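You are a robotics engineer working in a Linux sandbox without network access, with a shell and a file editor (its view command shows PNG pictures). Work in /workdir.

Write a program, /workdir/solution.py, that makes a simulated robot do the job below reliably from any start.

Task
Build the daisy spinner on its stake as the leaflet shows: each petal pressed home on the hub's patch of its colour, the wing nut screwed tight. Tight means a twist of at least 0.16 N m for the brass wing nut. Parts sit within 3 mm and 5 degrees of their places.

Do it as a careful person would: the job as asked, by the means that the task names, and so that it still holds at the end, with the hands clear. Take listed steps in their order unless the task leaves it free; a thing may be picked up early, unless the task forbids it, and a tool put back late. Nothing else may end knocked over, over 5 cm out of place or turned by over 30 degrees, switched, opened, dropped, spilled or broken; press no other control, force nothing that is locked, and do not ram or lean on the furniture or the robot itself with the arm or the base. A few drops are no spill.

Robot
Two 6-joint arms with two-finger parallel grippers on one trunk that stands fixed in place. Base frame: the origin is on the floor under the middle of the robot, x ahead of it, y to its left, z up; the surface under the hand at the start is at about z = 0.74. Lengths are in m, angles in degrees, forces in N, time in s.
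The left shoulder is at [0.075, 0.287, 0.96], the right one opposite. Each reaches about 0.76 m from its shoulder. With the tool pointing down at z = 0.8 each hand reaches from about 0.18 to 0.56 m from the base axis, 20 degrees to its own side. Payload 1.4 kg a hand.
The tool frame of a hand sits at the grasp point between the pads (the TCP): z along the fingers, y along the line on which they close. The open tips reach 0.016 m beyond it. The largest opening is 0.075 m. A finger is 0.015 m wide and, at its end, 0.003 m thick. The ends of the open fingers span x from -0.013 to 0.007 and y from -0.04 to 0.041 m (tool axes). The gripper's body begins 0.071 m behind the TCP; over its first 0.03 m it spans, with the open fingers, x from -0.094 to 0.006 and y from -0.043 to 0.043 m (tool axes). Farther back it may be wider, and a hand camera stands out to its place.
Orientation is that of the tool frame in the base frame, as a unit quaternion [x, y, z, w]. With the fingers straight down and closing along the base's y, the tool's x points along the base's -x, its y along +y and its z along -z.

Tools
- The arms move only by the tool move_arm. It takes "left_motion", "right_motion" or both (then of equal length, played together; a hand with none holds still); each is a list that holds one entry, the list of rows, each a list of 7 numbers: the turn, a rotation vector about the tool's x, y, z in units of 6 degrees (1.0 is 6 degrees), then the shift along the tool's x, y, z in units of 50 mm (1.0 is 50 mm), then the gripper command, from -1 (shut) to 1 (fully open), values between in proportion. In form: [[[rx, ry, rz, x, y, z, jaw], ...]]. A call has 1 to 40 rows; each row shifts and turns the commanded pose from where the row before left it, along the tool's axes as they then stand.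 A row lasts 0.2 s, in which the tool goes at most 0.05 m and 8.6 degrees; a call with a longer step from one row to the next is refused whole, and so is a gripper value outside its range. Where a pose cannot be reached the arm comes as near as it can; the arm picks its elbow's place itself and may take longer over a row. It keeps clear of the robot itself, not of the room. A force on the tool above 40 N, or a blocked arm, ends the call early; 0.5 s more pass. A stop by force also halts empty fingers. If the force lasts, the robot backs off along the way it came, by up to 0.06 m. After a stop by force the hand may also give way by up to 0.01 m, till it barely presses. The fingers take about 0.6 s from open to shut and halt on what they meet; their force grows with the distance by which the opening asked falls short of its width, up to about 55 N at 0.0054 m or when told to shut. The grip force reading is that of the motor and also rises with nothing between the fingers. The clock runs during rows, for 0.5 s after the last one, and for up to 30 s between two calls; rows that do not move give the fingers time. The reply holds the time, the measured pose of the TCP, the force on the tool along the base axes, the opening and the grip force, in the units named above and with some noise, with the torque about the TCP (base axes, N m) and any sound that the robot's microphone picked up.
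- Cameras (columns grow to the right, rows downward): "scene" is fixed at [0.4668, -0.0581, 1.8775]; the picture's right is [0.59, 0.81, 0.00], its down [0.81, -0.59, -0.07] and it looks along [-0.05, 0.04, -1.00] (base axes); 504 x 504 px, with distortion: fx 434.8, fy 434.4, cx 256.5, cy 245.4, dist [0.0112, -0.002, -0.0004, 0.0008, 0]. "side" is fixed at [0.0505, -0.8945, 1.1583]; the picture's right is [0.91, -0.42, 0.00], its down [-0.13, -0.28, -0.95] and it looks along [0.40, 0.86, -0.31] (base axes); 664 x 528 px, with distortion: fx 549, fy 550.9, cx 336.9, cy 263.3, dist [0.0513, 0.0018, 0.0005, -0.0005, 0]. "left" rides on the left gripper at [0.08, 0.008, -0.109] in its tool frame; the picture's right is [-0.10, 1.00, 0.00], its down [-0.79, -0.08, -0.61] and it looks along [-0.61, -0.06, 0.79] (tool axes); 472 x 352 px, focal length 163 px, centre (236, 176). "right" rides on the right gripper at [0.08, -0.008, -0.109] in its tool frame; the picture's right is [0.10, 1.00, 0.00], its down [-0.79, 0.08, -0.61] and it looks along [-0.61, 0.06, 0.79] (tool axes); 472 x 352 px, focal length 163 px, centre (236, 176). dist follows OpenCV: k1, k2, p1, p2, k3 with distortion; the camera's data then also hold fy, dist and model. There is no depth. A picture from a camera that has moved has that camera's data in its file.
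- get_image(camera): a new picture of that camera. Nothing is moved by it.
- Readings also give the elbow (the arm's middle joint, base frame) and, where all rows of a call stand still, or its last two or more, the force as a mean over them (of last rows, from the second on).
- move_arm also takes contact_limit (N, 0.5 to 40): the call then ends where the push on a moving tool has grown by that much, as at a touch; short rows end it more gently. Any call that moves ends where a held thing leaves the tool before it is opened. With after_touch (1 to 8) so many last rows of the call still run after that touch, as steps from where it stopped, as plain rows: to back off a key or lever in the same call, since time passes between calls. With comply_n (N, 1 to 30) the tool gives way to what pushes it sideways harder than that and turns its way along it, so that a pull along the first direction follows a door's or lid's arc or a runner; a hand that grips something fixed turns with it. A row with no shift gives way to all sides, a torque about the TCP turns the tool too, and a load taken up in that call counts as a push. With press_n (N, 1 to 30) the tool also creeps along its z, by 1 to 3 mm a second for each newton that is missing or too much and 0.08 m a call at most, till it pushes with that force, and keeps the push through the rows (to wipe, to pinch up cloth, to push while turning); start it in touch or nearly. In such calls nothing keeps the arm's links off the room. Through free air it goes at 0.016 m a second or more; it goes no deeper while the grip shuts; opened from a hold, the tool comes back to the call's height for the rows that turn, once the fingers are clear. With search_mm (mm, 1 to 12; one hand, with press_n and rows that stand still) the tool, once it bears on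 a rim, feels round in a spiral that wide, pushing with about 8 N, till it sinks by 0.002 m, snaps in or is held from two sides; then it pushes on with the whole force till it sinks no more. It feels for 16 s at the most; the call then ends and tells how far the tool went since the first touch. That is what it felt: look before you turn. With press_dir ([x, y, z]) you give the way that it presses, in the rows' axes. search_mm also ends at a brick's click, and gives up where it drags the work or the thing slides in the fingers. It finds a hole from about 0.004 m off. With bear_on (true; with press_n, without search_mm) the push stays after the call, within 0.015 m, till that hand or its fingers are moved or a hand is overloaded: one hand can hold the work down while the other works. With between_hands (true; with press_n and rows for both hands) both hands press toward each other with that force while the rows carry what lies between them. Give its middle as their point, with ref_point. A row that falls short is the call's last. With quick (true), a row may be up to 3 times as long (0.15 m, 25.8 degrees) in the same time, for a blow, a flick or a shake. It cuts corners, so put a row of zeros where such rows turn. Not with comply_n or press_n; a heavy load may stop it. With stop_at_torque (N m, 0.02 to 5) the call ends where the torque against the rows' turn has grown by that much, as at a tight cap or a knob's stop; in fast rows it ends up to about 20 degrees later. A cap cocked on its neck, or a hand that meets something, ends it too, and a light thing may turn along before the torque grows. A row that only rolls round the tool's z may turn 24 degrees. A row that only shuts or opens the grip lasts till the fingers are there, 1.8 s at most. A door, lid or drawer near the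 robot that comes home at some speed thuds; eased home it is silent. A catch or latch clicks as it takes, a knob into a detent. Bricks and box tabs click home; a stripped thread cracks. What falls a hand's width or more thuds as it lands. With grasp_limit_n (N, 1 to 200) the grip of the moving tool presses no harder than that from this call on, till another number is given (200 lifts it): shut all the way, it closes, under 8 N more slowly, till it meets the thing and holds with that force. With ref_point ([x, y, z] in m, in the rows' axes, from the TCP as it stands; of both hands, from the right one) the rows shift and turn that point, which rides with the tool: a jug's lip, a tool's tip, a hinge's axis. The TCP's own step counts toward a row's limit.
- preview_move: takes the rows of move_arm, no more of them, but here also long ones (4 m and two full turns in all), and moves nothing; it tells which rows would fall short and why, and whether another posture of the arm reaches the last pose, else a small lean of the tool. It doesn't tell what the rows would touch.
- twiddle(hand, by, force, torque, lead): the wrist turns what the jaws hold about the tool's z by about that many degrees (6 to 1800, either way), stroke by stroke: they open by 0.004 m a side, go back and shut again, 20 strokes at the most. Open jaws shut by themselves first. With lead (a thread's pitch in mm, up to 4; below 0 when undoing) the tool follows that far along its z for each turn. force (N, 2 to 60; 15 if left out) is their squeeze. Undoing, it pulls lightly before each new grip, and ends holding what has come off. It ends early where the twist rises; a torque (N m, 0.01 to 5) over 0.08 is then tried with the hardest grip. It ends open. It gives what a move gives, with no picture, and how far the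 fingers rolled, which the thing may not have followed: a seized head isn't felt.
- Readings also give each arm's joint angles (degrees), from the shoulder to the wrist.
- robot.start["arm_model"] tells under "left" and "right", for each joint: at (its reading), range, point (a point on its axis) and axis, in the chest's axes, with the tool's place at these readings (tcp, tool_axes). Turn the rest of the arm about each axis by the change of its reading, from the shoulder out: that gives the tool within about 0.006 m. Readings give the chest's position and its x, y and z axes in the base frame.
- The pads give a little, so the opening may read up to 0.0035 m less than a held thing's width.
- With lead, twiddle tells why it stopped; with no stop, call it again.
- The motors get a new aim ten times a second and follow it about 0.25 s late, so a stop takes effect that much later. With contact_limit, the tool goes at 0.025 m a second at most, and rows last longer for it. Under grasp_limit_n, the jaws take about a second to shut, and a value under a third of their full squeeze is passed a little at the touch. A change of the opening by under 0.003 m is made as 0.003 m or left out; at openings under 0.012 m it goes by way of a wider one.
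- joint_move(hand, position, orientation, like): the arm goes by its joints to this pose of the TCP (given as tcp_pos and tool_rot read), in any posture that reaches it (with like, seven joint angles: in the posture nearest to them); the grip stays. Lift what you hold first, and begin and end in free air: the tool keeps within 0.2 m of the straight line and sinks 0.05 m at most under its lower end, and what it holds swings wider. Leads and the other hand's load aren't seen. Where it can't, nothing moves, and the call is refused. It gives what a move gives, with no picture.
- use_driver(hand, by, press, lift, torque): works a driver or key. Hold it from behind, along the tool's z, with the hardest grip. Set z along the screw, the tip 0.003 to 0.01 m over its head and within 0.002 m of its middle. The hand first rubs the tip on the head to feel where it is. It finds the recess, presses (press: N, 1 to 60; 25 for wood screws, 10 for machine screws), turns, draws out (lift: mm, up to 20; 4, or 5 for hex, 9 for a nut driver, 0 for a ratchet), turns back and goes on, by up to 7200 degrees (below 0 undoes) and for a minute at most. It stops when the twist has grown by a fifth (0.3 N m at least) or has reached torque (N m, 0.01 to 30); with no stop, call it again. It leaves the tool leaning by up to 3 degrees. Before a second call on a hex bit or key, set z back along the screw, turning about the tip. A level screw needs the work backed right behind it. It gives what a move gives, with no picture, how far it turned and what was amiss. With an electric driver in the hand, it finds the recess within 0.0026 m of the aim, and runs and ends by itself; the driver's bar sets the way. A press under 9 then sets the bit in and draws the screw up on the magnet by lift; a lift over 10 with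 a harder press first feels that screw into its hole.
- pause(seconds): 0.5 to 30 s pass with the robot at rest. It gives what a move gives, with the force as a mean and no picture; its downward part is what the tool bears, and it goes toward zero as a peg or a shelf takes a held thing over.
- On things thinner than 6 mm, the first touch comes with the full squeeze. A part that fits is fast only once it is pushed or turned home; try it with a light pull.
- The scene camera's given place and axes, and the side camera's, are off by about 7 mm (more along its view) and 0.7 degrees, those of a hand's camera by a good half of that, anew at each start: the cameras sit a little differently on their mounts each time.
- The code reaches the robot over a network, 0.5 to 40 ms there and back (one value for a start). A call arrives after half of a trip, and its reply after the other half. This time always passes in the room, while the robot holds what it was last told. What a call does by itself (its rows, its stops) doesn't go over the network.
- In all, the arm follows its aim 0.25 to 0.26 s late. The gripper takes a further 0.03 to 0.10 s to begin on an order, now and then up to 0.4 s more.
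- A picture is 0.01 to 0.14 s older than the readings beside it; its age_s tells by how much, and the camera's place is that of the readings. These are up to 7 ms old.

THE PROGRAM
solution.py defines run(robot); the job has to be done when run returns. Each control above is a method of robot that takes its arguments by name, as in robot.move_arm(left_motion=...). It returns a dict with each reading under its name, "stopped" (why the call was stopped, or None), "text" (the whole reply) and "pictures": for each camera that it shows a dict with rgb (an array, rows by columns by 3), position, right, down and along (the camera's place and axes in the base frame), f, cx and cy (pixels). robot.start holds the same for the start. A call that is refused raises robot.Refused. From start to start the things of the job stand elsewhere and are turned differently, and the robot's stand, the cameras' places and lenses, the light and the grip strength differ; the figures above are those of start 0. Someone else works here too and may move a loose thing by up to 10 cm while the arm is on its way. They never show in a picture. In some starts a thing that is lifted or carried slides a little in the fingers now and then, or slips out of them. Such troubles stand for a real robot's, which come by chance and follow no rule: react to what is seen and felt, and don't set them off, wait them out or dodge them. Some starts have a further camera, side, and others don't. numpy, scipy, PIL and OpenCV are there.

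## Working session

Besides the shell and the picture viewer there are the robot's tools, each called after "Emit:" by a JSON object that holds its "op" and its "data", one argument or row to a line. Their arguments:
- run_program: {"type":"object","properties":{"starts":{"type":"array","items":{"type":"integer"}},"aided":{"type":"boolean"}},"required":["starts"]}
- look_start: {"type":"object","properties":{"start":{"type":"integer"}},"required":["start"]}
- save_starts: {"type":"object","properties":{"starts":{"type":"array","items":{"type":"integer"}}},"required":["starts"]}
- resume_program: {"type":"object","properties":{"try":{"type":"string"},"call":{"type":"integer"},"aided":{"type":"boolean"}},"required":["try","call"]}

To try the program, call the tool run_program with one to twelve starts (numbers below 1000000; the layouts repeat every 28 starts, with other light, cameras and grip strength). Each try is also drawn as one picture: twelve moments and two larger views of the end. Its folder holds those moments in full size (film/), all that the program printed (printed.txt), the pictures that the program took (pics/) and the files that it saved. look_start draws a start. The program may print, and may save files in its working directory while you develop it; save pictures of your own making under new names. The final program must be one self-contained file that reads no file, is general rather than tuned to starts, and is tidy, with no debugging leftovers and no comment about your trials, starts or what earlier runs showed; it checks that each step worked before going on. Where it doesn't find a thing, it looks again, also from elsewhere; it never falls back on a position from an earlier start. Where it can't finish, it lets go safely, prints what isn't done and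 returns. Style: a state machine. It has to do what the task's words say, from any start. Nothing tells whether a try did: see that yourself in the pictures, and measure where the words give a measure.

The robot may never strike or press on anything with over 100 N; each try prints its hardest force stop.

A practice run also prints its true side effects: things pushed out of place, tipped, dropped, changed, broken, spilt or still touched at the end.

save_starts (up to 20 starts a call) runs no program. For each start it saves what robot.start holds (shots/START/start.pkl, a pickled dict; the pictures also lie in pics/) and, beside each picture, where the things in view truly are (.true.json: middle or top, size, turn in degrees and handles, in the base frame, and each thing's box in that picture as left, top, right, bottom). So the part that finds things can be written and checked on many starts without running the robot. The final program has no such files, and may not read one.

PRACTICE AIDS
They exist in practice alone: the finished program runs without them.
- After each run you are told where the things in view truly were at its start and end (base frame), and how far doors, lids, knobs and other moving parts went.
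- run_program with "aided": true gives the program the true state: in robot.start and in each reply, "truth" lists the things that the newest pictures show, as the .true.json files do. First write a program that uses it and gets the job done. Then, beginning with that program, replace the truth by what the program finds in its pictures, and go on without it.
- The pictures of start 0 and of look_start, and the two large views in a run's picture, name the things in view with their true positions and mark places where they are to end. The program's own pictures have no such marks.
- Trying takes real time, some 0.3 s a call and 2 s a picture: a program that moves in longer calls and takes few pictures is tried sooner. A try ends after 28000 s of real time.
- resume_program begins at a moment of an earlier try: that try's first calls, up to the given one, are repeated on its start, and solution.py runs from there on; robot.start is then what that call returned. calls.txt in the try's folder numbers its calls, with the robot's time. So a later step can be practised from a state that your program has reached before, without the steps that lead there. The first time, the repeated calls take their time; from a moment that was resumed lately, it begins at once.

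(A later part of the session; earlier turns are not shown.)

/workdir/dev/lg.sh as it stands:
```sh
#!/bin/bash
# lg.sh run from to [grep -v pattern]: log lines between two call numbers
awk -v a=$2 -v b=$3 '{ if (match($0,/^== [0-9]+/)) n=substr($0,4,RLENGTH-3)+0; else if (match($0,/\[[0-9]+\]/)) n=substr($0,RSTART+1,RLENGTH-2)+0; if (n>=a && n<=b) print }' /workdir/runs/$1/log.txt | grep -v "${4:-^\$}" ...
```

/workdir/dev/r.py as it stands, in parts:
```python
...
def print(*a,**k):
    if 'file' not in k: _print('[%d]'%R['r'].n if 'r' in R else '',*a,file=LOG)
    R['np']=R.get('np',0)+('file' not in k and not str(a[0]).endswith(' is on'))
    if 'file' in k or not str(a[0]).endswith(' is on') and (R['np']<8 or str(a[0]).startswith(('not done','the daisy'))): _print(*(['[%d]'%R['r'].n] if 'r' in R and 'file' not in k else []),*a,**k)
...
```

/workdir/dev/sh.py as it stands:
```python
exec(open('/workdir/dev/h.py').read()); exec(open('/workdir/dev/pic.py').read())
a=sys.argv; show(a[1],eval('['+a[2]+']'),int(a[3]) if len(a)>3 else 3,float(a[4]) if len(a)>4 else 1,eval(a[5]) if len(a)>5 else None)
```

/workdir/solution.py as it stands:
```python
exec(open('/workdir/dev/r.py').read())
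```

```bash
cd /workdir && W=200 dev/lg.sh 064_start76 391 412 "settle\|track" | grep "check_hold" | sed 's/check_hold (.*) ->/check_hold (guesses) ->/'; grep "\[393\] check_hold" runs/064_start76/log.txt | sed 's/  */ /g; s/.*->/->/'; awk '$1>385 && $1<412 {printf "%s ", $1}' runs/064_start76/ck/pics.txt; python3 dev/sh.py 064_start76 390,393,403,410 4 1.7 "(120,60,350,260)"
```

```text
 [393] check_hold -> 0.6832 chg [0.5 -12.5 -0.5 6.5 0. -12.6] plan [0.5 -12.5 -0.5 6.5 0. -12.3] w13.7
 [396] check_hold -> 0.6263 chg [0.3 0.9 -0.4 -0.1 -0.1 0.3] plan [0.8 -11.6 -0.8 6.3 -0. -12. ] w13.7
 [399] check_hold -> 0.7292 chg [-0.4 12.2 0.2 -4.2 -0.1 12.7] plan [0.5 0.7 -0.6 -0.3 -0.2 -0.5] w13.7
 [403] check_hold -> 0.7115 chg [-0.3 8.8 0.2 1.8 -0.1 1.9] plan [0.2 9.5 -0.4 1.4 -0.3 1.4] w13.7
 [405] check_hold -> 0.6903 chg [-0.4 -0.2 -0.1 -0.1 0. 0.4] plan [-0.2 9.3 -0.5 1.5 -0.3 1.8] w13.7
 [410] check_hold -> 0.7162 chg [-0.4 0.8 -0.1 -0.3 -0.1 0.5] plan [-0.7 10.1 -0.6 1.3 -0.3 2.4] w13.7
-> 0.6832 chg [ 0.5 -12.5 -0.5 6.5 0. -12.6] plan [ 0.5 -12.5 -0.5 6.5 0. -12.3] w13.7
386 388 390 393 396 399 403 405 410 
```

View /workdir/view/a.png

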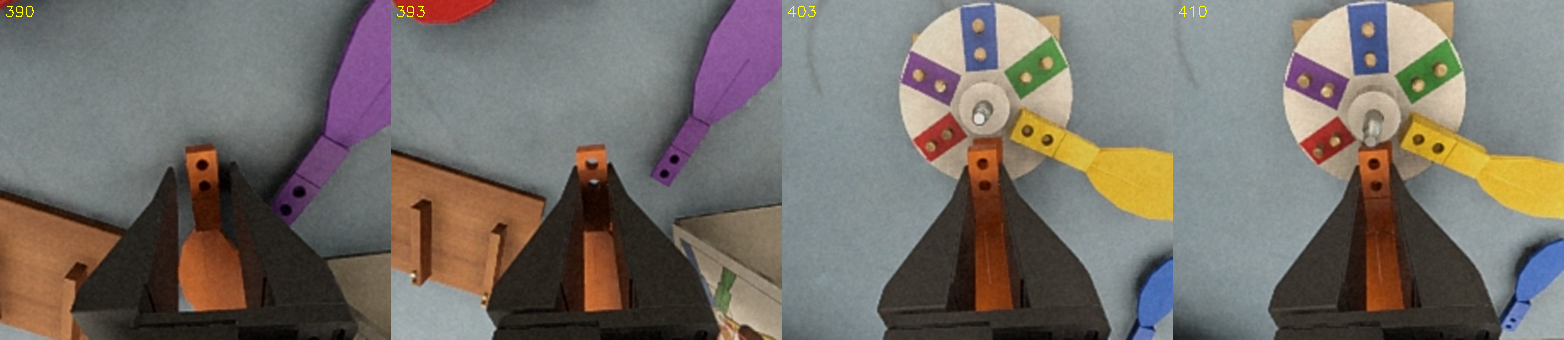

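```bash
cd /workdir && ls && wc -l src/*.py && cat dev/build.sh && diff -rq src dev/src_v8; ls runs | tail -15
```

```text
dev
pics
runs
shots
solution.py
src
start0
view
   100 src/a_geom.py
    75 src/b_kin.py
   129 src/c_shape.py
   129 src/d_things.py
   256 src/e_vision.py
   227 src/f_arm.py
   587 src/g_plan.py
   251 src/h_scene.py
   136 src/i_body.py
   123 src/j_spinner.py
   178 src/k_hands.py
   298 src/l_build.py
   350 src/m_job.py
  2839 total
#!/bin/bash
# concatenates src into solution.py
cd /workdir; python3 - <<'P'
import glob
open('solution.py','w').write('\n\n\n'.join(open(f).read().strip('\n') for f in sorted(glob.glob('src/*.py')))+'\n')
P
python3 -c "exec(open('/workdir/solution.py').read())" && wc -l solution.py
060_start95
060_start98
061_start86
062_start110
063_start110
064_start57
064_start59
064_start62
064_start66
064_start68
064_start69
064_start71
064_start74
064_start76
064_start82
```

```bash
cd /workdir && cat src/k_hands.py
```

```text
# ------------------------------------------------------ handling the parts

# How far a held part may be from where it is expected: turns about the tool's axes (degrees), then shifts (mm).
HOLDS = {'petal': (2, 4, 2, 2, 0.7, 2), 'hub': (2, 3, 3, 1.5, 0.7, 2), 'centre': (2, 3, 3, 1.5, 0.7, 1.5),
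         'nut': (2, 4, 4, 1.5, 0.7, 1.2)}
# Places around an aim that are tried in turn, in mm along and across the hand.
TRIES = np.array([(0, 0), (1, 0), (-1, 0), (0, 1), (0, -1), (1.4, 1.4), (-1.4, -1.4), (1.4, -1.4), (-1.4, 1.4),
                  (2.6, 0), (-2.6, 0), (0, 2.6), (0, -2.6)])


def nudged(tool, before, after):
    """A tool's pose that is moved along with a part, but not tilted."""
    change, tips = after @ inv(before), apply(tool, TIP * Z)
    return shift(*apply(change, tips)) @ turn(Z, rotvec(change[:3, :3])[2]) @ shift(*-tips) @ tool


def beside(tool, along, across):
    """A tool's pose shifted level, by some mm along and across the hand."""
    side = unit(tool[:3, 1] * (1, 1, 0))
    return shift(*(along * np.cross(Z, side) + across * side) * MM) @ tool


class Hands(Body):
    """What the working hand does with loose parts."""

    def __init__(self, robot, scene):
        super().__init__(robot, scene)
        self.grip, self.square = None, False

    def sight(self, name, T, pictures):
        """Where a part lies that the hand is coming down on."""
        shape, fronts, planned = SHAPES[name], self.scene.fronts(name, T), self.scene.places[name]
        reaches = (4, *FINE)
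        if len(pictures) == 1:
            T, reaches = (search(shape, [T], pictures[0], 0.015, fronts) or [(0, T)])[0][1], COARSE[2:] + FINE
        known = leeway(4, 5, 8, 3 if name == 'nut' else 6, shift(*shape.middle) @ pose(planned[:3, :3].T))
        T = fit(shape, T, pictures, known, reaches, fronts, shift(z=0.001) @ planned)[0]
        if self.scene.likeness(name, T, pictures)[0] < SEEN or gap(T, planned)[0] > 0.02:
            raise Setback(f'the {name} is not where it was')
        return T

    def approach(self, name, tool, opening):
        """Brings the hand just over a planned pose on a part. Returns where the part is seen, and the pictures."""
        arm, planned = self.arm, self.scene.places[name]
        arm.opening = opening
        self.go(shift(z=HOVER) @ tool)
        pictures = [arm.look()]
        T = self.sight(name, planned, pictures)
        arm.move(shift(z=0.02) @ nudged(tool, planned, T), 0.06)
        pictures.append(arm.look())
        return self.sight(name, T, pictures), pictures

    def take(self, name, grip, stance):
        arm, planned, tool = self.arm, self.scene.places[name], stance @ grip.pose
        T, pictures = self.approach(name, tool, grip.opening)
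        flat = name == 'nut' and planned[2, 2] < 0.7
        deeper = 0.004 * flat + 0.4 * grip.opening * abs(tool[2, 1])
        for _ in range(3):
            aim = nudged(tool, planned, T)
            arm.move(shift(z=-deeper) @ aim, 0.025, free=False)
            pictures = [pictures[-1], arm.look()]
            T = self.sight(name, T, pictures)
            short = np.linalg.norm(apply(arm.pose, TIP * Z) - apply(aim, TIP * Z))
            if gap(nudged(tool, planned, T), aim)[0] < 0.002 and short < 0.004:
                break
        if short > 0.005 + 0.002 * flat:
            raise Setback(f'the fingers did not get down beside the {name}')
        lay = inv(arm.pose) @ T
        off = (apply(lay @ grip.pose, TIP * Z) - TIP * Z) * (1, 0, 1)
        arm.grip(0, grip.force)
        if not 0.6 * grip.width < arm.width < grip.opening - 0.003:
            arm.grip(grip.opening)
            raise Setback(f'the fingers missed the {name}')
        self.part, self.grip, self.held = name, grip, shift(*off) @ inv(grip.pose)
        del self.scene.places[name]
        self.rise()
        guesses = [] if self.fits() else [between(self.held, lay, part) for part in (0.5, 1)]
        if guesses and name in PATCHES:
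            guesses += [self.held @ about(BAR, rot(X * roll * DEG)) for roll in (-38, 38, -90, 90)]
        self.check_hold(arm.look(), guesses)

    def holding(self):
        return self.part is not None and self.arm.width > 1 * MM

    def fits(self):
        """Whether the fingers stand as far apart as they should in this grip."""
        return abs(self.arm.width - self.grip.width) < (1.2 if self.part in PATCHES else 3) * MM

    def held_at(self):
        return self.arm.pose @ self.held

    def carried(self):
        """The held part as something that hides other things."""
        return [(SHAPES[self.part], self.held_at())]

    def check_hold(self, picture, guesses=()):
        """Measures how the part sits in the fingers, and notes whether that is well enough to build it in."""
        if not self.holding():
            raise Setback(f'the {self.part} has slipped out of the fingers')
        shape, tool = SHAPES[self.part], self.arm.pose
        spread = np.array(HOLDS[kind_of(self.part)]) * np.repeat([DEG, MM], 3)

        def option(held, sliding, reaches):
            twisting = 1 if self.fits() else sliding
            known = firmness_in(inv(held) @ shift(z=TIP), spread * (twisting, sliding, twisting, sliding, 1, sliding))
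            T = fit(shape, tool @ held, [picture], known, reaches)[0]
            return likeness(shape, T, picture)[0] - 0.01 * sliding, inv(tool) @ T

        options = [option(self.held, 1, (4, *FINE))]
        if options[0][0] < WELL_SEEN or guesses:
            slid = [about(TIP * Z, rot(Y * pitch * DEG)) @ self.held for pitch in (0, -15, 15, -35, 35)]
            options += [option(held, 4, COARSE + FINE) for held in (*guesses, *slid)]
        score, held = max(options, key=lambda option: option[0])
        if score > 0.3:
            self.held = held
        self.square = score > 0.3 and self.fits()
        return score

    def check_square(self, picture):
        self.check_hold(picture)
        if not self.square:
            raise Setback(f'the {self.part} does not sit right in the fingers')

    def let_go(self, place):
        """Opens the fingers just enough, and takes them up and away from the part."""
        self.scene.places[self.part], self.part = place, None
        self.arm.grip(max(self.grip.release, self.arm.width + 0.006))
        self.rise()

    def set_down(self, drop, rest):
        """Sets the held part down, unless it has slid or something has come to lie at that place."""
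        arm, held = self.arm, self.held
        self.go(shift(z=HOVER) @ drop @ inv(held))
        picture = arm.look()
        self.check_hold(picture)
        if gap(held, self.held)[1] > 8 * DEG:
            return False
        tool = drop @ inv(self.held)
        fingers = apply(tool, hand_clouds(round(self.grip.release / MM))[0])
        points = np.vstack([apply(rest, cloud_of(self.part)), fingers[fingers[:, 2] < TABLE + 0.025]])
        points = np.unique(np.round(points[:, :2] / 0.004), axis=0) * 0.004
        if not self.scene.bare(np.column_stack([points, np.full(len(points), TABLE + 0.002)]), picture, self.carried()):
            return False
        arm.move(shift(z=0.012) @ tool, 0.06)
        arm.move(shift(z=-0.003) @ tool, 0.02, free=False)
        self.let_go(rest)
        return True

    def lay_down(self):
        """Lowers what is still held onto whatever lies under it, and lets go."""
        if self.holding():
            arm = self.arm
            arm.move(shift(z=self.relief().dips(apply(arm.pose, self.load())).max()) @ arm.pose, 0.03, free=False)
            self.let_go(self.held_at())

    def slide(self, name, tools, by, grip):
        """Sets the fingertips down on the table beside a part, and pushes it along or draws it by its blade."""
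        arm, planned = self.arm, self.scene.places[name]
        tools = [backed(tools[0]), *tools, backed(tools[-1])] if grip else [*tools, between(*tools[-2:], 1.5), tools[-1]]
        T = self.approach(name, tools[0], grip.opening if grip else 0.0)[0]
        tips = apply(tools[1 if grip else 0], TIP * Z)
        tools = shift(*(apply(T @ inv(planned), tips) - tips)[:2]) @ np.array(tools)

        def glide(poses, height):
            poses = shift(z=height) @ poses
            arm.follow([q for start, end in zip(poses, poses[1:]) for q in arm.line(end, 0.03, start)], free=False)

        arm.move(shift(z=-0.005) @ tools[0], 0.025, free=False)
        if arm.pose[2, 3] > tools[0][2, 3] + 0.005:
            raise Setback(f'the fingertips did not get down beside the {name}')
        self.scene.places[name] = at_rest(name, by @ planned)
        if grip:
            glide(np.array([tools[0], between(*tools[:2], 1.15)]), -0.008)
            arm.grip(0, grip.force)
            glide(tools[1:-1], 0.003)
            arm.grip(grip.opening)
        glide(tools[-2:] if grip else tools, -0.005)
        self.rise()
```

```bash
cd /workdir && dev/build.sh && python3 -m pyflakes solution.py 2>&1 | head; grep -n "print(\|open(\|truth\|imwrite\|pickle\|TODO\|debug" solution.py; python3 - <<'P'
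import ast,re,collections
s=open('/workdir/solution.py').read()
t=ast.parse(s)
words=collections.Counter(re.findall(r'[A-Za-z_][A-Za-z_0-9]*',s))
defs=set()
for n in ast.walk(t):
    if isinstance(n,(ast.FunctionDef,ast.ClassDef)): defs.add(n.name)
for n in t.body:
    if isinstance(n,ast.Assign):
        for x in ast.walk(n):
            if isinstance(x,ast.Name) and isinstance(x.ctx,ast.Store): defs.add(x.id)
    if isinstance(n,(ast.Import,ast.ImportFrom)):
        for a in n.names: defs.add(a.asname or a.name)
print([d for d in defs if words[d]<2])
print(max(len(l) for l in s.splitlines()))
P
```

```text
2851 solution.py
python3.13: No module named pyflakes
2534:            print(f'{state.__name__}: {trouble}')
2671:            print(f'the {self.spinner.due} could not be brought to the spinner')
2734:        print(f'the {self.part} is on')
2785:            print('the nut does not come home')
2843:            print('not done: not built in are', ', '.join(missing))
2845:            print('not done: the wing nut is not tight')
2847:            print('the daisy spinner is built')
['angle_between']
148
```

```bash
cd /workdir && cat src/m_job.py
```

```text
# ------------------------------------------------------- the state machine

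SWEEP = ((0.27, 0.1), (0.3, 0.33), (0.5, 0.35), (0.62, 0.12))
MOST_STEPS, MOST_SETBACKS, MOST_HANDLINGS, MOST_STROKES = 600, 15, 35, 45


class Job:
    """Each state is a method that does one step, checks it and returns the next state."""

    def __init__(self, robot):
        self.robot, self.scene = robot, Scene()
        self.spinner = Spinner(self.scene)
        self.hands = Builder(robot, self.scene, self.spinner)
        self.part, self.aside, self.over, self.plan = None, False, False, None
        self.failed, self.waiting, self.moved_aside = [], [], []
        self.setbacks, self.handlings, self.strokes = 0, 0, 0
        self.tight, self.just_searched = False, False

    def run(self):
        state = self.wake
        for _ in range(MOST_STEPS):
            state = self.step(state)
            if state is None:
                break
        for state in (self.hands.leave_nut, self.put_away, self.put_away, self.hands.lay_down, self.hands.park):
            self.step(state)
        self.report()

    def step(self, state):
        try:
            return state()
        except (Setback, self.robot.Refused, ValueError, LookupError, cv2.error) as trouble:
            print(f'{state.__name__}: {trouble}')
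            self.setbacks += 1
            return self.recover if self.setbacks <= MOST_SETBACKS else None

    # getting ready

    def wake(self):
        for arm in self.hands.arms:
            arm.find_mount()
            arm.jump(parking_place(arm))
        return self.find_stake

    def find_stake(self):
        self.hands.park()
        picture = self.hands.overview()
        self.scene.find_stand([picture])
        for pictures in self.sweep(lambda: 'stake' in self.scene.places):
            self.scene.find_stand(pictures)
        if 'stake' not in self.scene.places:
            raise Setback('the stake was not found')
        self.scene.find_table(picture)
        self.scene.survey(LOOSE, [picture])
        self.scene.find_table(picture)
        return self.calibrate

    def calibrate(self):
        for arm in self.hands.arms:
            if arm.table_colour is None:
                self.hands.use(arm)
                self.hands.calibrate()
        return self.search if self.missing() or self.setbacks else self.choose

    def sweep(self, enough):
        """Views of one part of the table after the other with the hands' cameras, till there have been enough."""
        for arm in self.hands.arms:
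            for x, y in SWEEP:
                if not enough():
                    self.hands.use(arm)
                    yield self.hands.views(ring(0.05, 0, 6) + (x, y * SIDES[arm.side], TABLE), (0.26, 0.32), 2)

    def missing(self):
        return [name for name in self.spinner.loose if name not in self.scene.places]

    def search(self):
        """Looks for missing things from above, and then with each hand's camera."""
        self.hands.park()
        self.scene.places.pop('something', None)
        picture = self.hands.overview()
        self.scene.survey(self.spinner.loose, [picture])
        self.just_searched = True
        for pictures in self.sweep(lambda: not self.missing()):
            self.scene.survey(self.missing(), pictures)
        self.scene.find_table(picture)
        if self.spinner.due in self.missing():
            raise Setback(f'the {self.spinner.due} was not found')
        return self.choose

    # deciding

    def choose(self):
        due = self.spinner.due
        if due is None:
            return None if self.tight else self.run_nut
        if due not in self.scene.places:
            return self.search
        if due in PATCHES and abs(self.spinner.turn_needed(due)) > 8 * DEG:
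            return self.turn_hub
        self.part, self.aside, self.waiting = due, False, []
        if due == 'hub':
            for name in sorted((name for name in ORDER[1:] if name in self.scene.places), key=self.distance):
                if self.moved_aside.count(name) < 3 and self.under_rotor(name):
                    self.part, self.aside = name, True
                    break
        return self.study

    def middle(self, name):
        return apply(self.scene.places[name], SHAPES[name].middle)

    def distance(self, name):
        """How far a part is from the nearer arm."""
        return min(arm.distance(self.middle(name)) for arm in self.hands.arms)

    def under_rotor(self, name):
        """Whether a part could no longer be picked up once the parts before it are built in."""
        T, places = self.scene.places[name], self.scene.without(*ORDER)
        if np.linalg.norm(self.middle(name) - self.spinner.axle(0)) > 0.28:
            return False
        rotor = {'hub': self.spinner.hub_for(name)} if name == ORDER[1] else {'rotor': places['stake']}
        if Relief(rotor).depths(T[None], cloud_of(name), ((4, -10),))[0, 0] > 0:
            return True
        return not Route(name, overturned(name, T), self.hands.arms, {**places, **rotor}).can_take(T)

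    def route(self, *without):
        fence = self.scene.off_table.copy()
        for name in self.waiting:
            if name in self.scene.places:
                fence |= np.linalg.norm(CELL_PLACES - self.middle(name)[:2], axis=2) < 0.1
        return Route(self.part, self.over, self.hands.arms, self.scene.without(self.part, *without), fence,
                     self.spinner.goals(self.part), self.spinner.outlook(self.part), self.failed)

    def study(self):
        """Looks closely at the chosen part and at what lies around it."""
        name, hands, T = self.part, self.hands, self.scene.places[self.part]
        middle = self.middle(name)
        hands.use(min(hands.arms, key=lambda arm: arm.distance(middle) - 0.07 * (arm is hands.arm)))
        pictures = hands.views(apply(T, cloud_of(name)[::len(cloud_of(name)) // 12]), (0.19, 0.23, 0.28), 2, [name])
        self.scene.update(name, pictures, thorough=True)
        if name not in self.scene.places:
            return self.search
        if np.linalg.norm(self.middle(name) - middle) > 0.04:
            return self.choose
        near = {other: self.scene.places[other] for other in self.scene.near(name, middle, 0.14) if other in self.spinner.loose}
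        self.scene.survey(near, pictures)
        if not self.just_searched and any(other not in self.scene.places for other in near):
            return self.search
        self.scene.places.update({**near, **self.scene.places})
        self.just_searched = False
        return self.decide

    def best_step(self, *without):
        """The cost, the state and the plan of the best way to take or slide the part, were some things not there."""
        T, route = self.scene.places[self.part], self.route(*without)
        cost, *plan = route.best_take(T, self.aside)
        if cost > 3 * REGRIP:
            sliding, arm, tools, by, grip = route.best_slide(T)
            if np.isfinite(sliding):
                sliding += REGRIP + min(route.best_take(at_rest(self.part, by @ T), self.aside)[0], 15 * REGRIP)
                if sliding < cost:
                    return sliding, self.slide, (arm, tools, by, grip)
        return cost, self.take, plan

    def decide(self):
        """Plans to take or slide the part, or first to clear away another that hinders this."""
        name = self.part
        self.over = overturned(name, self.scene.places[name])
        self.handlings += 1
        if self.handlings > MOST_HANDLINGS:
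            print(f'the {self.spinner.due} could not be brought to the spinner')
            return None
        near = [other for other in self.scene.near(name, self.middle(name), 0.14) if other in ORDER and other in self.spinner.loose
                and other not in self.waiting and self.moved_aside.count(other) < 5]
        near.sort(key=lambda other: np.linalg.norm(self.middle(other) - self.middle(name)))
        hindrance = next((other for other in near if covers(other, name, self.scene.places)), None)
        if hindrance is None:
            cost, state, self.plan = self.best_step()
            if cost > 4.5 * REGRIP and near and self.best_step(*near)[0] < cost - 2.5 * REGRIP:
                hindrance = next((other for other in near[:3] if self.best_step(other)[0] < cost - 2.5 * REGRIP), near[0])
            elif np.isfinite(cost):
                return state
            else:
                raise Setback(f'there is no way to get hold of the {name}')
        self.waiting.append(name)
        self.part, self.aside = hindrance, True
        return self.study

    # moving parts

    def slide(self):
        arm, tools, by, grip = self.plan
        self.failed.append((arm, tools[0]))
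        self.hands.use(arm)
        self.hands.slide(self.part, tools, by, grip)
        return self.study

    def take(self):
        arm, grip, stance = self.plan
        self.failed.append((arm, stance @ grip.pose))
        self.hands.use(arm)
        self.scene.ribs[self.part] = SLIGHT if self.over else -SLIGHT
        self.hands.take(self.part, grip, stance)
        self.failed.pop()
        return self.carry

    def carry(self):
        """Goes on to build the held part in, or sets it down where it can be taken better."""
        hands, route = self.hands, self.route()
        grip = replace(hands.grip, pose=inv(hands.held), width=max(hands.grip.width, hands.arm.width))
        try:
            drop, rest = route.best_put(hands.arm, grip, self.aside or not hands.square)
        except Setback:
            grip, hands.held = hands.grip, inv(hands.grip.pose)
            drop, rest = route.best_put(hands.arm, grip, True)
        self.failed.append((hands.arm, drop @ grip.pose))
        if rest is None:
            self.plan = drop[:3, :3]
            return self.build_petal if self.part in PATCHES else self.build_on_axle
        done = hands.set_down(drop, rest)
        self.failed.pop()
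        if not done:
            return self.carry
        if self.over and not overturned(self.part, rest):
            self.scene.ribs[self.part] = -SLIGHT
        self.moved_aside.append(self.part)
        return self.search if 'something' in self.scene.places else self.choose

    # building

    def built(self, seat):
        self.spinner.built.append(self.part)
        self.setbacks, self.handlings, self.failed = 0, 0, []
        print(f'the {self.part} is on')
        self.hands.let_go(seat)

    def build_on_axle(self):
        hands = self.hands
        self.built(hands.start_nut(self.plan) if self.part == 'nut' else hands.thread_on(self.plan))
        if self.part != 'nut':
            self.spinner.track([hands.arm.look()])
        return self.choose

    def turn_hub(self):
        """Turns the hub, by a good quarter turn at most, toward where the next petal is best put on."""
        def needed():
            return self.spinner.turn_needed(self.spinner.due)

        hands, failed = self.hands, list(self.failed)
        strokes = {arm: hands.pushing_strokes(arm, np.clip(needed(), -1.7, 1.7), failed) for arm in hands.arms}
        arm = min(strokes, key=lambda arm: strokes[arm][0] + 2 * (arm is not hands.arm))
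        self.failed.append((arm, strokes[arm][1][0]))
        hands.use(arm)
        arm.opening = 0.0
        hands.look_at_spinner()
        before = needed()
        if abs(before) > 8 * DEG:
            hands.turn_hub(np.clip(before, -1.7, 1.7), failed)
        if abs(needed()) < max(8 * DEG, abs(before) - 10 * DEG):
            self.failed.pop()
        return self.choose

    def build_petal(self):
        hands, snaps = self.hands, self.hands.arm.snaps
        try:
            hands.press_petal(hands.seat_petal(), snaps)
        finally:
            if hands.arm.snaps > snaps:
                self.built(hands.seat())
        if hands.part is not None:
            self.scene.ribs[self.part] = 1.2
            raise Setback(f'the {self.part} petal did not snap home; it may be upside down')
        self.spinner.track([hands.arm.look()])
        return self.choose

    def run_nut(self):
        """Runs the nut down its thread by one stroke, with the arm and the pitch that allow the longest strokes."""
        hands = self.hands
        if hands.nut_pitch is None:
            options = [(0.5 * pitch - min(high - low, 195 * DEG) + 3 * DEG * repeats(arm, hands.at_nut(high, pitch), self.failed),
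                        arm, pitch, low, high) for arm in hands.arms for pitch, (low, high) in hands.yaw_ranges(arm).items()]
            self.plan = min(options, key=lambda option: option[0])[1:]
        self.strokes += 1
        if self.strokes > MOST_STROKES:
            print('the nut does not come home')
            return None
        arm, pitch, low, high = self.plan
        self.failed.append((arm, hands.at_nut(high, pitch)))
        hands.use(arm)
        resisted = hands.run_nut(pitch, low, high)
        self.failed.pop()
        return self.tighten if resisted else self.run_nut

    def tighten(self):
        hands = self.hands
        hands.see_nut()
        options = hands.tightening_grips(self.failed)
        if options:
            _, arm, pitch, yaw, low = min(options, key=lambda option: option[0])
            self.failed.append((arm, hands.at_nut(yaw, pitch)))
            if arm is not hands.arm:
                hands.leave_nut()
                hands.use(arm)
            self.tight = hands.tighten_nut(pitch, yaw, low) > TIGHT_TWIST
            self.failed.pop()
        hands.leave_nut()
        return self.choose

    # troubles, and the end

    def recover(self):
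        """Gets the hand free and goes on from what is known."""
        hands = self.hands
        if 'stake' not in self.scene.places:
            return self.find_stake
        if hands.arm is not None:
            hands.leave_nut()
            if hands.part is not None:
                hands.arm.wait(2.0)
            if not hands.holding():
                hands.part = None
            if hands.part is None and hands.arm.opening == 0 and hands.arm.width > 0.004:
                hands.arm.grip(hands.arm.width + 0.008)
            hands.get_clear()
        if hands.part is not None:
            self.aside = True
            return self.carry
        if hands.nut_missed >= 3 and 'nut' in self.spinner.built:
            self.spinner.built.remove('nut')
            del self.scene.places['nut']
        return self.calibrate

    def put_away(self):
        """Sets down what is still held at the end."""
        if self.hands.holding():
            self.aside = True
            self.hands.get_clear()
            self.carry()

    def report(self):
        missing = [name for name in ORDER if name not in self.spinner.built]
        if missing:
            print('not done: not built in are', ', '.join(missing))
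        elif not self.tight:
            print('not done: the wing nut is not tight')
        else:
            print('the daisy spinner is built')


def run(robot):
    Job(robot).run()
```

```bash
cd /workdir && cat src/l_build.py src/j_spinner.py
```

```text
# ---------------------------------------------------- building the spinner

PUSH_RADIUS = 0.035
# A leaning hand drifts ahead as it sinks, so the aims over the pegs lie a little behind (mm along and across the hand).
PEG_TRIES = 2 * [(0.5, 0), (1.2, 0), (0.4, 0.9), (0.4, -0.9), (-0.5, 0)] + [(1.8, 1), (1.8, -1)]
# The twist read at the wrist, friction included, at which the nut is surely tight.
TIGHT_TWIST = 0.45


class Builder(Hands):
    """What the working hand does at the spinner."""

    def __init__(self, robot, scene, spinner):
        super().__init__(robot, scene)
        self.spinner = spinner
        self.nut_level, self.nut_pitch, self.nut_missed = None, None, 0

    def sight_spinner(self, over, distances):
        """Measures the spinner and the held part from both sides of a pose over it, at the first distance (mm) in reach."""
        pictures = []
        for side in (-1, 1):
            for across in distances:
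                if self.arm.reaches(beside(over, 0, side * across), 3):
                    self.go(beside(over, 0, side * across))
                    pictures.append(self.arm.look())
                    self.check_square(pictures[-1])
                    pictures[-1].blockers.append((SHAPES[self.part], inv(self.arm.mount) @ self.held))
                    break
        if not pictures:
            raise Setback('the spinner cannot be looked at')
        self.spinner.track(pictures)

    # hub, centre and nut

    def over_axle(self, R):
        """Brings the held part over the axle, once both have been measured."""
        over = pose(R, self.spinner.axle(AXLE_END + 0.022)) @ inv(self.held)
        self.sight_spinner(over, SHAPES[self.part].radius / MM + np.array([28, 8]))
        self.go(over)

    def hop(self, R, top, bottom, offset):
        """Aims the held part at the axle from one height and lowers it toward another. Returns the height reached."""
        start = beside(pose(R, self.spinner.axle(top)) @ inv(self.held), *offset)
        if self.held_at()[2, 3] < self.spinner.axle(top)[2] - 0.002:
            self.arm.move(shift(z=self.spinner.axle(top)[2] - self.held_at()[2, 3]) @ self.arm.pose, 0.03, free=False)
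        self.arm.settle(start)
        self.arm.move(shift(z=bottom - top) @ start, 0.02, free=False)
        return self.held_at()[2, 3] - self.spinner.axle(0)[2]

    def thread_on(self, R):
        """Slips the hub or the centre down the axle."""
        self.over_axle(R)
        entry = next((offset for offset in 1.8 * TRIES[:9]
                      if self.hop(R, AXLE_END + 0.005, SHOULDER + 0.001, offset) < AXLE_END - 0.0055), None)
        if entry is None or all(self.hop(R, SHOULDER + 0.004, SHOULDER - 0.012, entry + offset) > SHOULDER - 0.005
                                for offset in TRIES[:9]):
            raise Setback(f'the {self.part} did not go down the axle')
        seat = pose(R, self.spinner.axle(LEVELS[self.part]))
        self.arm.move(beside(shift(z=-0.002) @ seat @ inv(self.held), *entry / 2), 0.03, free=False)
        if self.held_at()[2, 3] > seat[2, 3] + 0.006:
            raise Setback(f'the {self.part} jammed on the axle')
        return seat

    def start_nut(self, R):
        """Sets the nut on the thread, where it sinks lower than when it stands on the axle's end."""
        self.over_axle(R)
        self.nut_level, self.nut_missed = LEVELS['nut'], 0
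        top, bottom = AXLE_END + 0.005, LEVELS['nut'] - 0.004
        on_the_end = self.hop(R, top, bottom, (0, 5.5))
        for offset in TRIES:
            if self.hop(R, top, bottom, offset) < on_the_end - 0.003:
                return pose(R, self.spinner.axle(LEVELS['nut']))
        raise Setback('the nut did not find the thread')

    # petals

    def pushing_strokes(self, arm, by, failed):
        """The fingertips' poses along an arc that turns the hub, from the gap between two patches that lies best."""
        hub, sense, options = self.scene.places['hub'], np.sign(by), []
        out, relief = outward(arm, hub[:3, 3]), Relief(self.scene.without(*self.spinner.built))
        for colour, angle in PATCHES.items():
            pushed = heading(hub[:3, 0]) + angle * DEG
            aslant = pushed + by - out
            reach = (0.0069 if colour in self.spinner.built else 0.0025) + 0.0035 * abs(math.cos(aslant)) + 0.004 * abs(math.sin(aslant))
            first, last = pushed - sense * 30 * DEG, pushed + by - sense * reach / PUSH_RADIUS
            angles = np.linspace(first, last, 3 + int(abs(last - first) / (6 * DEG)))
            farthest = max(abs(wrap(angle - out - math.pi)) for angle in angles)
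            for lean in (22, 32, 42):
                poses = np.array([tool_pose(out, lean * DEG, apply(pose(rot(Z * angle), hub[:3, 3]), (PUSH_RADIUS, 0, 0.015 + lean / 22e3)))
                                  for angle in (*angles, last - sense * 7 * DEG)])
                options.append((effort(arm, relief, poses, (0,)).max() + repeats(arm, poses[0], failed) + 2 * farthest + lean / 40, poses))
        return min(options, key=lambda option: option[0])

    def look_at_spinner(self):
        """Looks at the spinner from over the side that faces the arm."""
        point = self.spinner.axle(LEVELS['centre'])
        for lean in (22, 32, 42, 12):
            T = pose(leaning(self.arm, point, lean, 0), point + 0.07 * Z - 0.03 * rot(Z * outward(self.arm, point))[:, 0])
            if self.arm.reaches(T, 4):
                self.go(T)
                return self.spinner.track([self.arm.look()])
        raise Setback(f'the {self.arm.side} arm cannot look at the spinner')

    def turn_hub(self, by, failed):
        arm = self.arm
        cost, poses = self.pushing_strokes(arm, by, failed)
        if not np.isfinite(cost):
            raise Setback(f'the {arm.side} arm cannot turn the hub')
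        self.go(shift(z=0.035) @ poses[0])
        arm.settle(shift(z=0.014) @ poses[0], 1.5 * MM)
        arm.move(poses[0], 0.03, free=False)
        if arm.pose[2, 3] > poses[0][2, 3] + 0.004:
            raise Setback('the fingertips did not get down between the patches')
        arm.follow([arm.solve(T) for T in poses[1:-1]], free=False)
        arm.move(poses[-1], 0.03, free=False)
        self.rise()
        self.spinner.put_hub(self.scene.places['hub'] @ turn(Z, by))
        self.spinner.track([arm.look()])

    def seat(self):
        return self.scene.places['hub'] @ mounting(self.part)

    def sight_seat(self):
        """Measures the held petal and the hub. Returns the petal's pose on its patch."""
        picture = self.arm.look()
        self.check_square(picture)
        self.spinner.track([picture], self.carried(), anew=False)
        return self.seat()

    def seat_petal(self):
        """Brings the held petal's holes down over the pegs of its patch. Returns the pose that it was aimed at."""
        arm = self.arm
        self.sight_spinner(shift(z=HOVER) @ self.seat() @ inv(self.held), (60, 40, 0))
        seat = self.seat()
        self.go(shift(z=HOVER) @ seat @ inv(self.held))
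        for offset in PEG_TRIES:
            for _ in range(3):
                aim = seat @ shift(z=0.012) @ inv(self.held)
                arm.move(aim, 0.04)
                seat = self.sight_seat()
                if gap(aim @ self.held, seat @ shift(z=0.012))[0] < 0.002:
                    break
            over = beside(seat @ shift(z=0.011) @ inv(self.held), *offset)
            arm.settle(over)
            snaps = arm.snaps
            arm.move(shift(z=-0.012) @ over, 0.012, free=False)
            if arm.snaps > snaps or (inv(seat) @ self.held_at())[2, 3] < 0.0045:
                return seat
        raise Setback(f'the {self.part} petal did not go over its pegs')

    def press_petal(self, seat, snaps):
        """Lines the petal up with its patch while it is loose on the pegs, and presses it till it snaps home."""
        arm, held = self.arm, self.held

        def bear(force):
            lay = turn(Y, 2.5 * DEG) @ shift(z=-0.001) if force else shift(z=0.002)
            arm.push([seat @ lay @ inv(held)] * 3, -force * Z)

        for force in (0, 1.5):
            for attempt in range(4):
                if arm.snaps > snaps:
                    break
                if force or attempt:
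                    bear(force)
                askew = twist(inv(self.sight_seat()) @ self.held_at())[2]
                if abs(askew) < 1.2 * DEG:
                    break
                seat = seat @ turn(Z, -0.8 * askew)
        for force in (7, 14, 21, 28):
            if arm.snaps == snaps:
                bear(force)
        arm.push([seat @ inv(held)] * 2, -1.5 * Z)

    # the nut on its thread

    def at_nut(self, yaw, pitch):
        """The tool's pose with the pads' middle on the nut's wings."""
        ahead = 0.015 * math.tan(pitch - 25 * DEG) * rot(Z * yaw)[:, 0]
        return tool_pose(yaw, pitch, self.spinner.axle(self.nut_level + 0.004) + ahead)

    def yaw_ranges(self, arm):
        """For each pitch of the hand, the widest range of yaws through which it can turn the nut."""
        yaws = outward(arm, self.spinner.axle(0)) + np.radians(np.arange(-120, 121, 4))
        relief, ranges = Relief(self.scene.without('nut', 'stake', 'centre')), {}
        for pitch in np.radians([14, 20, 26, 32, 38, 44]):
            poses = np.array([self.at_nut(yaw, pitch) for yaw in yaws])
            runs = ndimage.label(arm.reaches(poses, 2.5) & (relief.lack(poses, (WIDEST,), (FAIR,))[:, 0] < 0))[0]
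            if runs.any():
                widest = yaws[runs == np.bincount(runs[runs > 0]).argmax()]
                ranges[pitch] = widest.min(), widest.max()
        return ranges

    def wings(self):
        return heading(self.scene.places['nut'][:3, 0])

    def see_nut(self, anew=False):
        """Measures the centre and the turn of the nut on top of it."""
        picture, shape = self.arm.look(), SHAPES['nut']
        self.spinner.track([picture], [(shape, self.scene.places['nut'])], anew)
        options = []
        for yaw in (0, 30, -30, 60, -60, 90):
            T = pose(rot(Z * (self.wings() + yaw * DEG)), self.spinner.axle(self.nut_level))
            T = fit(shape, T, [picture], leeway(1, 12, 1.5, 1.5), (5, 4, *FINE))[0]
            options.append((likeness(shape, T, picture)[0], T))
            if options[-1][0] > WELL_SEEN:
                break
        score, T = max(options, key=lambda option: option[0])
        self.nut_missed = self.nut_missed + 1 if score < 0.3 else 0
        if self.nut_missed:
            raise Setback('the nut was not seen on the axle')
        self.scene.places['nut'] = pose(rot(Z * heading(T[:3, 0])), self.spinner.axle(self.nut_level))
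        return score

    def around_nut(self, yaw, pitch):
        """Brings the open fingers down around the nut, at the nearest yaw that allows it, and round to this yaw."""
        arm = self.arm
        if self.nut_pitch != pitch:
            self.leave_nut()
            entries = np.array([self.at_nut(yaw + aside * DEG, pitch) for aside in sorted(range(-120, 121, 4), key=abs)])
            entry = entries[(arm.reaches(entries, 2) & arm.reaches(shift(z=0.035) @ entries, 1)).argmax()]
            arm.opening = WIDEST
            self.go(shift(z=0.035) @ entry)
            self.see_nut(anew=True)
            arm.move(self.at_nut(heading(-entry[:3, 0]), pitch), 0.04)
            self.nut_pitch = pitch
        now = yaw + wrap(heading(-arm.pose[:3, 0]) - outward(arm, arm.pose[:3, 3])) - wrap(yaw - outward(arm, arm.pose[:3, 3]))
        arm.follow([arm.solve(self.at_nut(step, pitch)) for step in np.linspace(now, yaw, 2 + int(abs(yaw - now) / (8 * DEG)))[1:]])
        self.see_nut()

    def leave_nut(self):
        if self.nut_pitch is not None:
            self.nut_pitch = None
            self.arm.grip(WIDEST)
            self.rise(0.04)

    def twist_nut(self, yaws, pitch, **options):
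        """Turns the gripping hand through some yaws, bearing lightly toward the stake's place in its cradle."""
        home = np.clip((self.scene.places['cradle'][:3, 3] - self.spinner.axle(0)) * (0.3, 0.3, 0), -0.004, 0.004)
        way = [self.arm.solve(shift(*home - 0.0015 * Z) @ self.at_nut(yaw, pitch)) for yaw in yaws]
        self.arm.follow(way, free=False, **options)

    def release_nut(self, start):
        """Opens the fingers and notes how far the hand has turned since it gripped. Returns that angle."""
        turned = (start - heading(-self.arm.pose[:3, 0]) + 0.5) % (2 * math.pi) - 0.5
        self.scene.places['nut'] = self.scene.places['nut'] @ turn(Z, -turned)
        self.nut_level = max(NUT_HOME, self.nut_level - THREAD_PITCH * turned / (2 * math.pi))
        self.arm.grip(WIDEST)
        return turned

    def run_nut(self, pitch, low, high):
        """One clockwise stroke, with the nut held by its body or by its wings' tips. Returns whether it met resistance."""
        def start():
            by_body = high - max(0, (high - self.wings() + 12 * DEG) % math.pi - 24 * DEG)
            by_tips = high - (high - self.wings() + 88 * DEG) % math.pi
            return max(by_body, by_tips - 10 * DEG) if by_body > by_tips - 10 * DEG else by_tips

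        self.around_nut(start(), pitch)
        yaw = start()
        if abs(wrap(heading(-self.arm.pose[:3, 0]) - yaw)) > 15 * DEG:
            self.around_nut(yaw, pitch)
        self.arm.settle(self.at_nut(yaw, pitch), 1.5 * MM)
        self.arm.grip(0, 25)
        resisted = False
        try:
            self.twist_nut(np.linspace(yaw, low, 2 + int((yaw - low) / (6 * DEG)))[1:], pitch, stop_at_torque=0.12)
        except Setback:
            resisted = True
        self.release_nut(yaw)
        return resisted

    def tightening_grips(self, failed):
        """Costs, arms, pitches and yaws for grips that lie aslant on the wings, ahead of them in the sense of the thread."""
        options = []
        for arm in self.arms:
            for pitch, (low, high) in self.yaw_ranges(arm).items():
                for yaw in np.arange(low + 6 * DEG, high + 1e-6, 2 * DEG):
                    ahead = (self.wings() - yaw) % math.pi
                    cost = abs(ahead / DEG - 58) + 0.3 * max(0, 30 - (yaw - low) / DEG) + 0.1 * pitch / DEG + 6 * (arm is not self.arm)
                    if 30 * DEG < ahead < 88 * DEG:
                        options.append((cost + 2 * repeats(arm, self.at_nut(yaw, pitch), failed), arm, pitch, yaw, low))
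        return options

    def tighten_nut(self, pitch, yaw, low):
        """Squeezes the wings and turns on in small steps. Returns the greatest twist that the nut bore."""
        arm, wings = self.arm, self.wings()
        self.around_nut(yaw, pitch)
        yaw = max(low, yaw + np.clip(wrap(2 * (self.wings() - wings)) / 2, -15 * DEG, 4 * DEG))
        arm.settle(self.at_nut(yaw, pitch), 1.5 * MM)
        at_ease = arm.moment[2]
        arm.grip(0, 30 if (self.wings() - yaw) % math.pi < 66 * DEG else 50)
        twists = [arm.moment[2] - at_ease]
        for step in np.arange(yaw - 3 * DEG, max(low - 2 * DEG, yaw - 37 * DEG), -3 * DEG):
            if twists[-1] > TIGHT_TWIST:
                break
            self.twist_nut([step] * 2, pitch)
            twists.append(arm.moment[2] - at_ease)
        self.release_nut(yaw)
        return max(twists)
# -------------------------------------------------------------- the spinner

ORDER = ('hub', 'yellow', 'orange', 'red', 'purple', 'blue', 'green', 'centre', 'nut')
# Heights over the table: the parts' undersides as they are put on, the axle's shoulder, its end, and the tight nut's foot.
LEVELS = {'hub': 0.036, 'centre': 0.060, 'nut': 0.0837}
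SHOULDER, AXLE_END, NUT_HOME = 0.076, 0.089, 0.076
THREAD_PITCH = 0.00125


def mounting(name):
    """A built part's pose in the hub's frame."""
    if name in PATCHES:
        return turn(Z, PATCHES[name] * DEG) @ shift(0.0291, 0, 0.0118)
    return shift(z=LEVELS[name] - LEVELS['hub'])


@functools.lru_cache(2)
def rotor_shape(names):
    shape = Shape()
    for name in names:
        shape.add(SHAPES[name], mounting(name))
    return shape.done(3)


class Spinner:
    """The stake and what has been built on it."""

    def __init__(self, scene):
        self.scene, self.places, self.built = scene, scene.places, []

    @property
    def due(self):
        return next((name for name in ORDER if name not in self.built), None)

    @property
    def loose(self):
        return [name for name in LOOSE if name not in self.built]

    @property
    def rotor(self):
        return tuple(name for name in self.built if name != 'nut')

    def axle(self, level):
        """The point of the axle at a height, as it was last seen."""
        if not self.built:
            return apply(self.places['stake'], level * Z)
        name = 'centre' if 'centre' in self.built else 'hub'
        return apply(self.places[name], 0.012 * Z) + (level - LEVELS[name] - 0.012) * Z

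    def hub_for(self, colour):
        """The hub's pose with a colour's patch over the shaft, where the stake can bear a push."""
        yaw = heading(self.places['stake'][:3, 0]) + (180 - PATCHES[colour]) * DEG
        return pose(rot(Z * yaw), self.axle(LEVELS['hub']))

    def turn_needed(self, colour):
        return wrap(heading(self.hub_for(colour)[:3, 0]) - heading(self.places['hub'][:3, 0]))

    def goals(self, name):
        """The poses in which a part may be built in, each with a cost."""
        if name in PATCHES:
            return [((self.places['hub'] if name == self.due else self.hub_for(name)) @ mounting(name), 0.0)]
        first = self.hub_for(ORDER[1]) @ mounting(name)
        return [(first @ turn(Z, yaw * DEG), 2.0 * (name == 'hub' and yaw > 0)) for yaw in range(0, 360, 15)]

    def outlook(self, name):
        """The fixed things and the spinner, as they will be when a part is due."""
        places = self.scene.without(*self.loose)
        if name in ('centre', 'nut') and name != self.due:
            places['rotor'] = shift(z=-0.008) @ places['stake']
        elif name != self.due:
            places['hub'] = self.hub_for(name)
        return places

    def put_hub(self, T):
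        for name in self.rotor:
            self.places[name] = T @ mounting(name)

    def spin_seen(self, picture, fronts):
        """How far the hub has turned from its last pose, by where its colours show."""
        yaws, scores = np.radians(np.arange(-180, 180, 3)), 0
        turns = np.array([self.places['hub'] @ turn(Z, yaw) for yaw in yaws])
        for colour in PATCHES:
            along = [(x, y, 0.008) for x in (15, 30, 55, 75, 95) for y in (-3, 3)] if colour in self.built else \
                [(x, y, 0.0) for x in (-10, 0, 10) for y in (-5, 5)]
            points = apply(mounting(colour), np.array(along) * (MM, MM, 1))
            points = (points @ turns[:, :3, :3].transpose(0, 2, 1) + turns[:, None, :3, 3]).reshape(-1, 3)
            shares = sample(picture.share(colour), picture.project(points)[None])[0]
            scores = scores + np.where(picture.shows(points, fronts), shares, 0.3).reshape(len(yaws), -1).mean(1)
        return yaws[np.argmax(ndimage.gaussian_filter1d(scores, 1.5, mode='wrap') - 0.05 * abs(yaws))]

    def track_stake(self, pictures):
        """Fits the cradle to some pictures, and then the stake that lies loose in it."""
        T = self.places['stake']
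        T = (search(SHAPES[STAND], [T], pictures[0], 0.015) or [(0, T)])[0][1]
        T = fit(SHAPES[STAND], T, pictures, leeway(1, 2, 6, 4), COARSE)[0]
        cradle = fit(SHAPES['cradle'], T, pictures, leeway(1, 2, 6, 4), FINE, [(SHAPES['stake'], T)])[0]
        score = np.mean([likeness(SHAPES['cradle'], cradle, picture, [(SHAPES['stake'], cradle)])[0] for picture in pictures])
        if score < 0.3:
            raise Setback('the cradle was not seen where it should be')
        self.places['cradle'] = cradle
        self.places['stake'] = fit(SHAPES['stake'], cradle, pictures, leeway(0.3, 0.5, 2, 0.3), (FINE[0], *FINE),
                                   [(SHAPES['cradle'], cradle)])[0]
        return score

    def track(self, pictures, fronts=(), anew=True):
        """Fits the stake, or what is built on it, to some pictures."""
        if not self.built:
            return self.track_stake(pictures)
        fronts, name, T = list(fronts), 'centre' if 'centre' in self.built else 'hub', self.places['hub']
        if anew:
            shape, T = rotor_shape(self.rotor), T @ turn(Z, self.spin_seen(pictures[0], fronts))
            T = (search(shape, [T], pictures[0], 0.02, fronts) or [(0, T)])[0][1]
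            T = fit(shape, frame(Z, T[:3, 0], T[:3, 3]), pictures, leeway(1.5, 5, 8, 3), COARSE[1:], fronts)[0]
        hiding = fronts + [(SHAPES[other], T @ mounting(other)) for other in self.rotor if other != name]
        known = leeway(1.5, 3, 3, 2.5) if anew else leeway(1, 2, 2, 1)
        T = fit(SHAPES[name], T @ mounting(name), pictures, known, (FINE[0], *FINE), hiding)[0]
        score = np.mean([likeness(SHAPES[name], T, picture, hiding)[0] for picture in pictures])
        if score < 0.4 and not anew:
            return self.track(pictures, fronts)
        if score < 0.3:
            raise Setback(f'the {name} was not seen where it should be')
        self.put_hub(T @ inv(mounting(name)))
        return score
```

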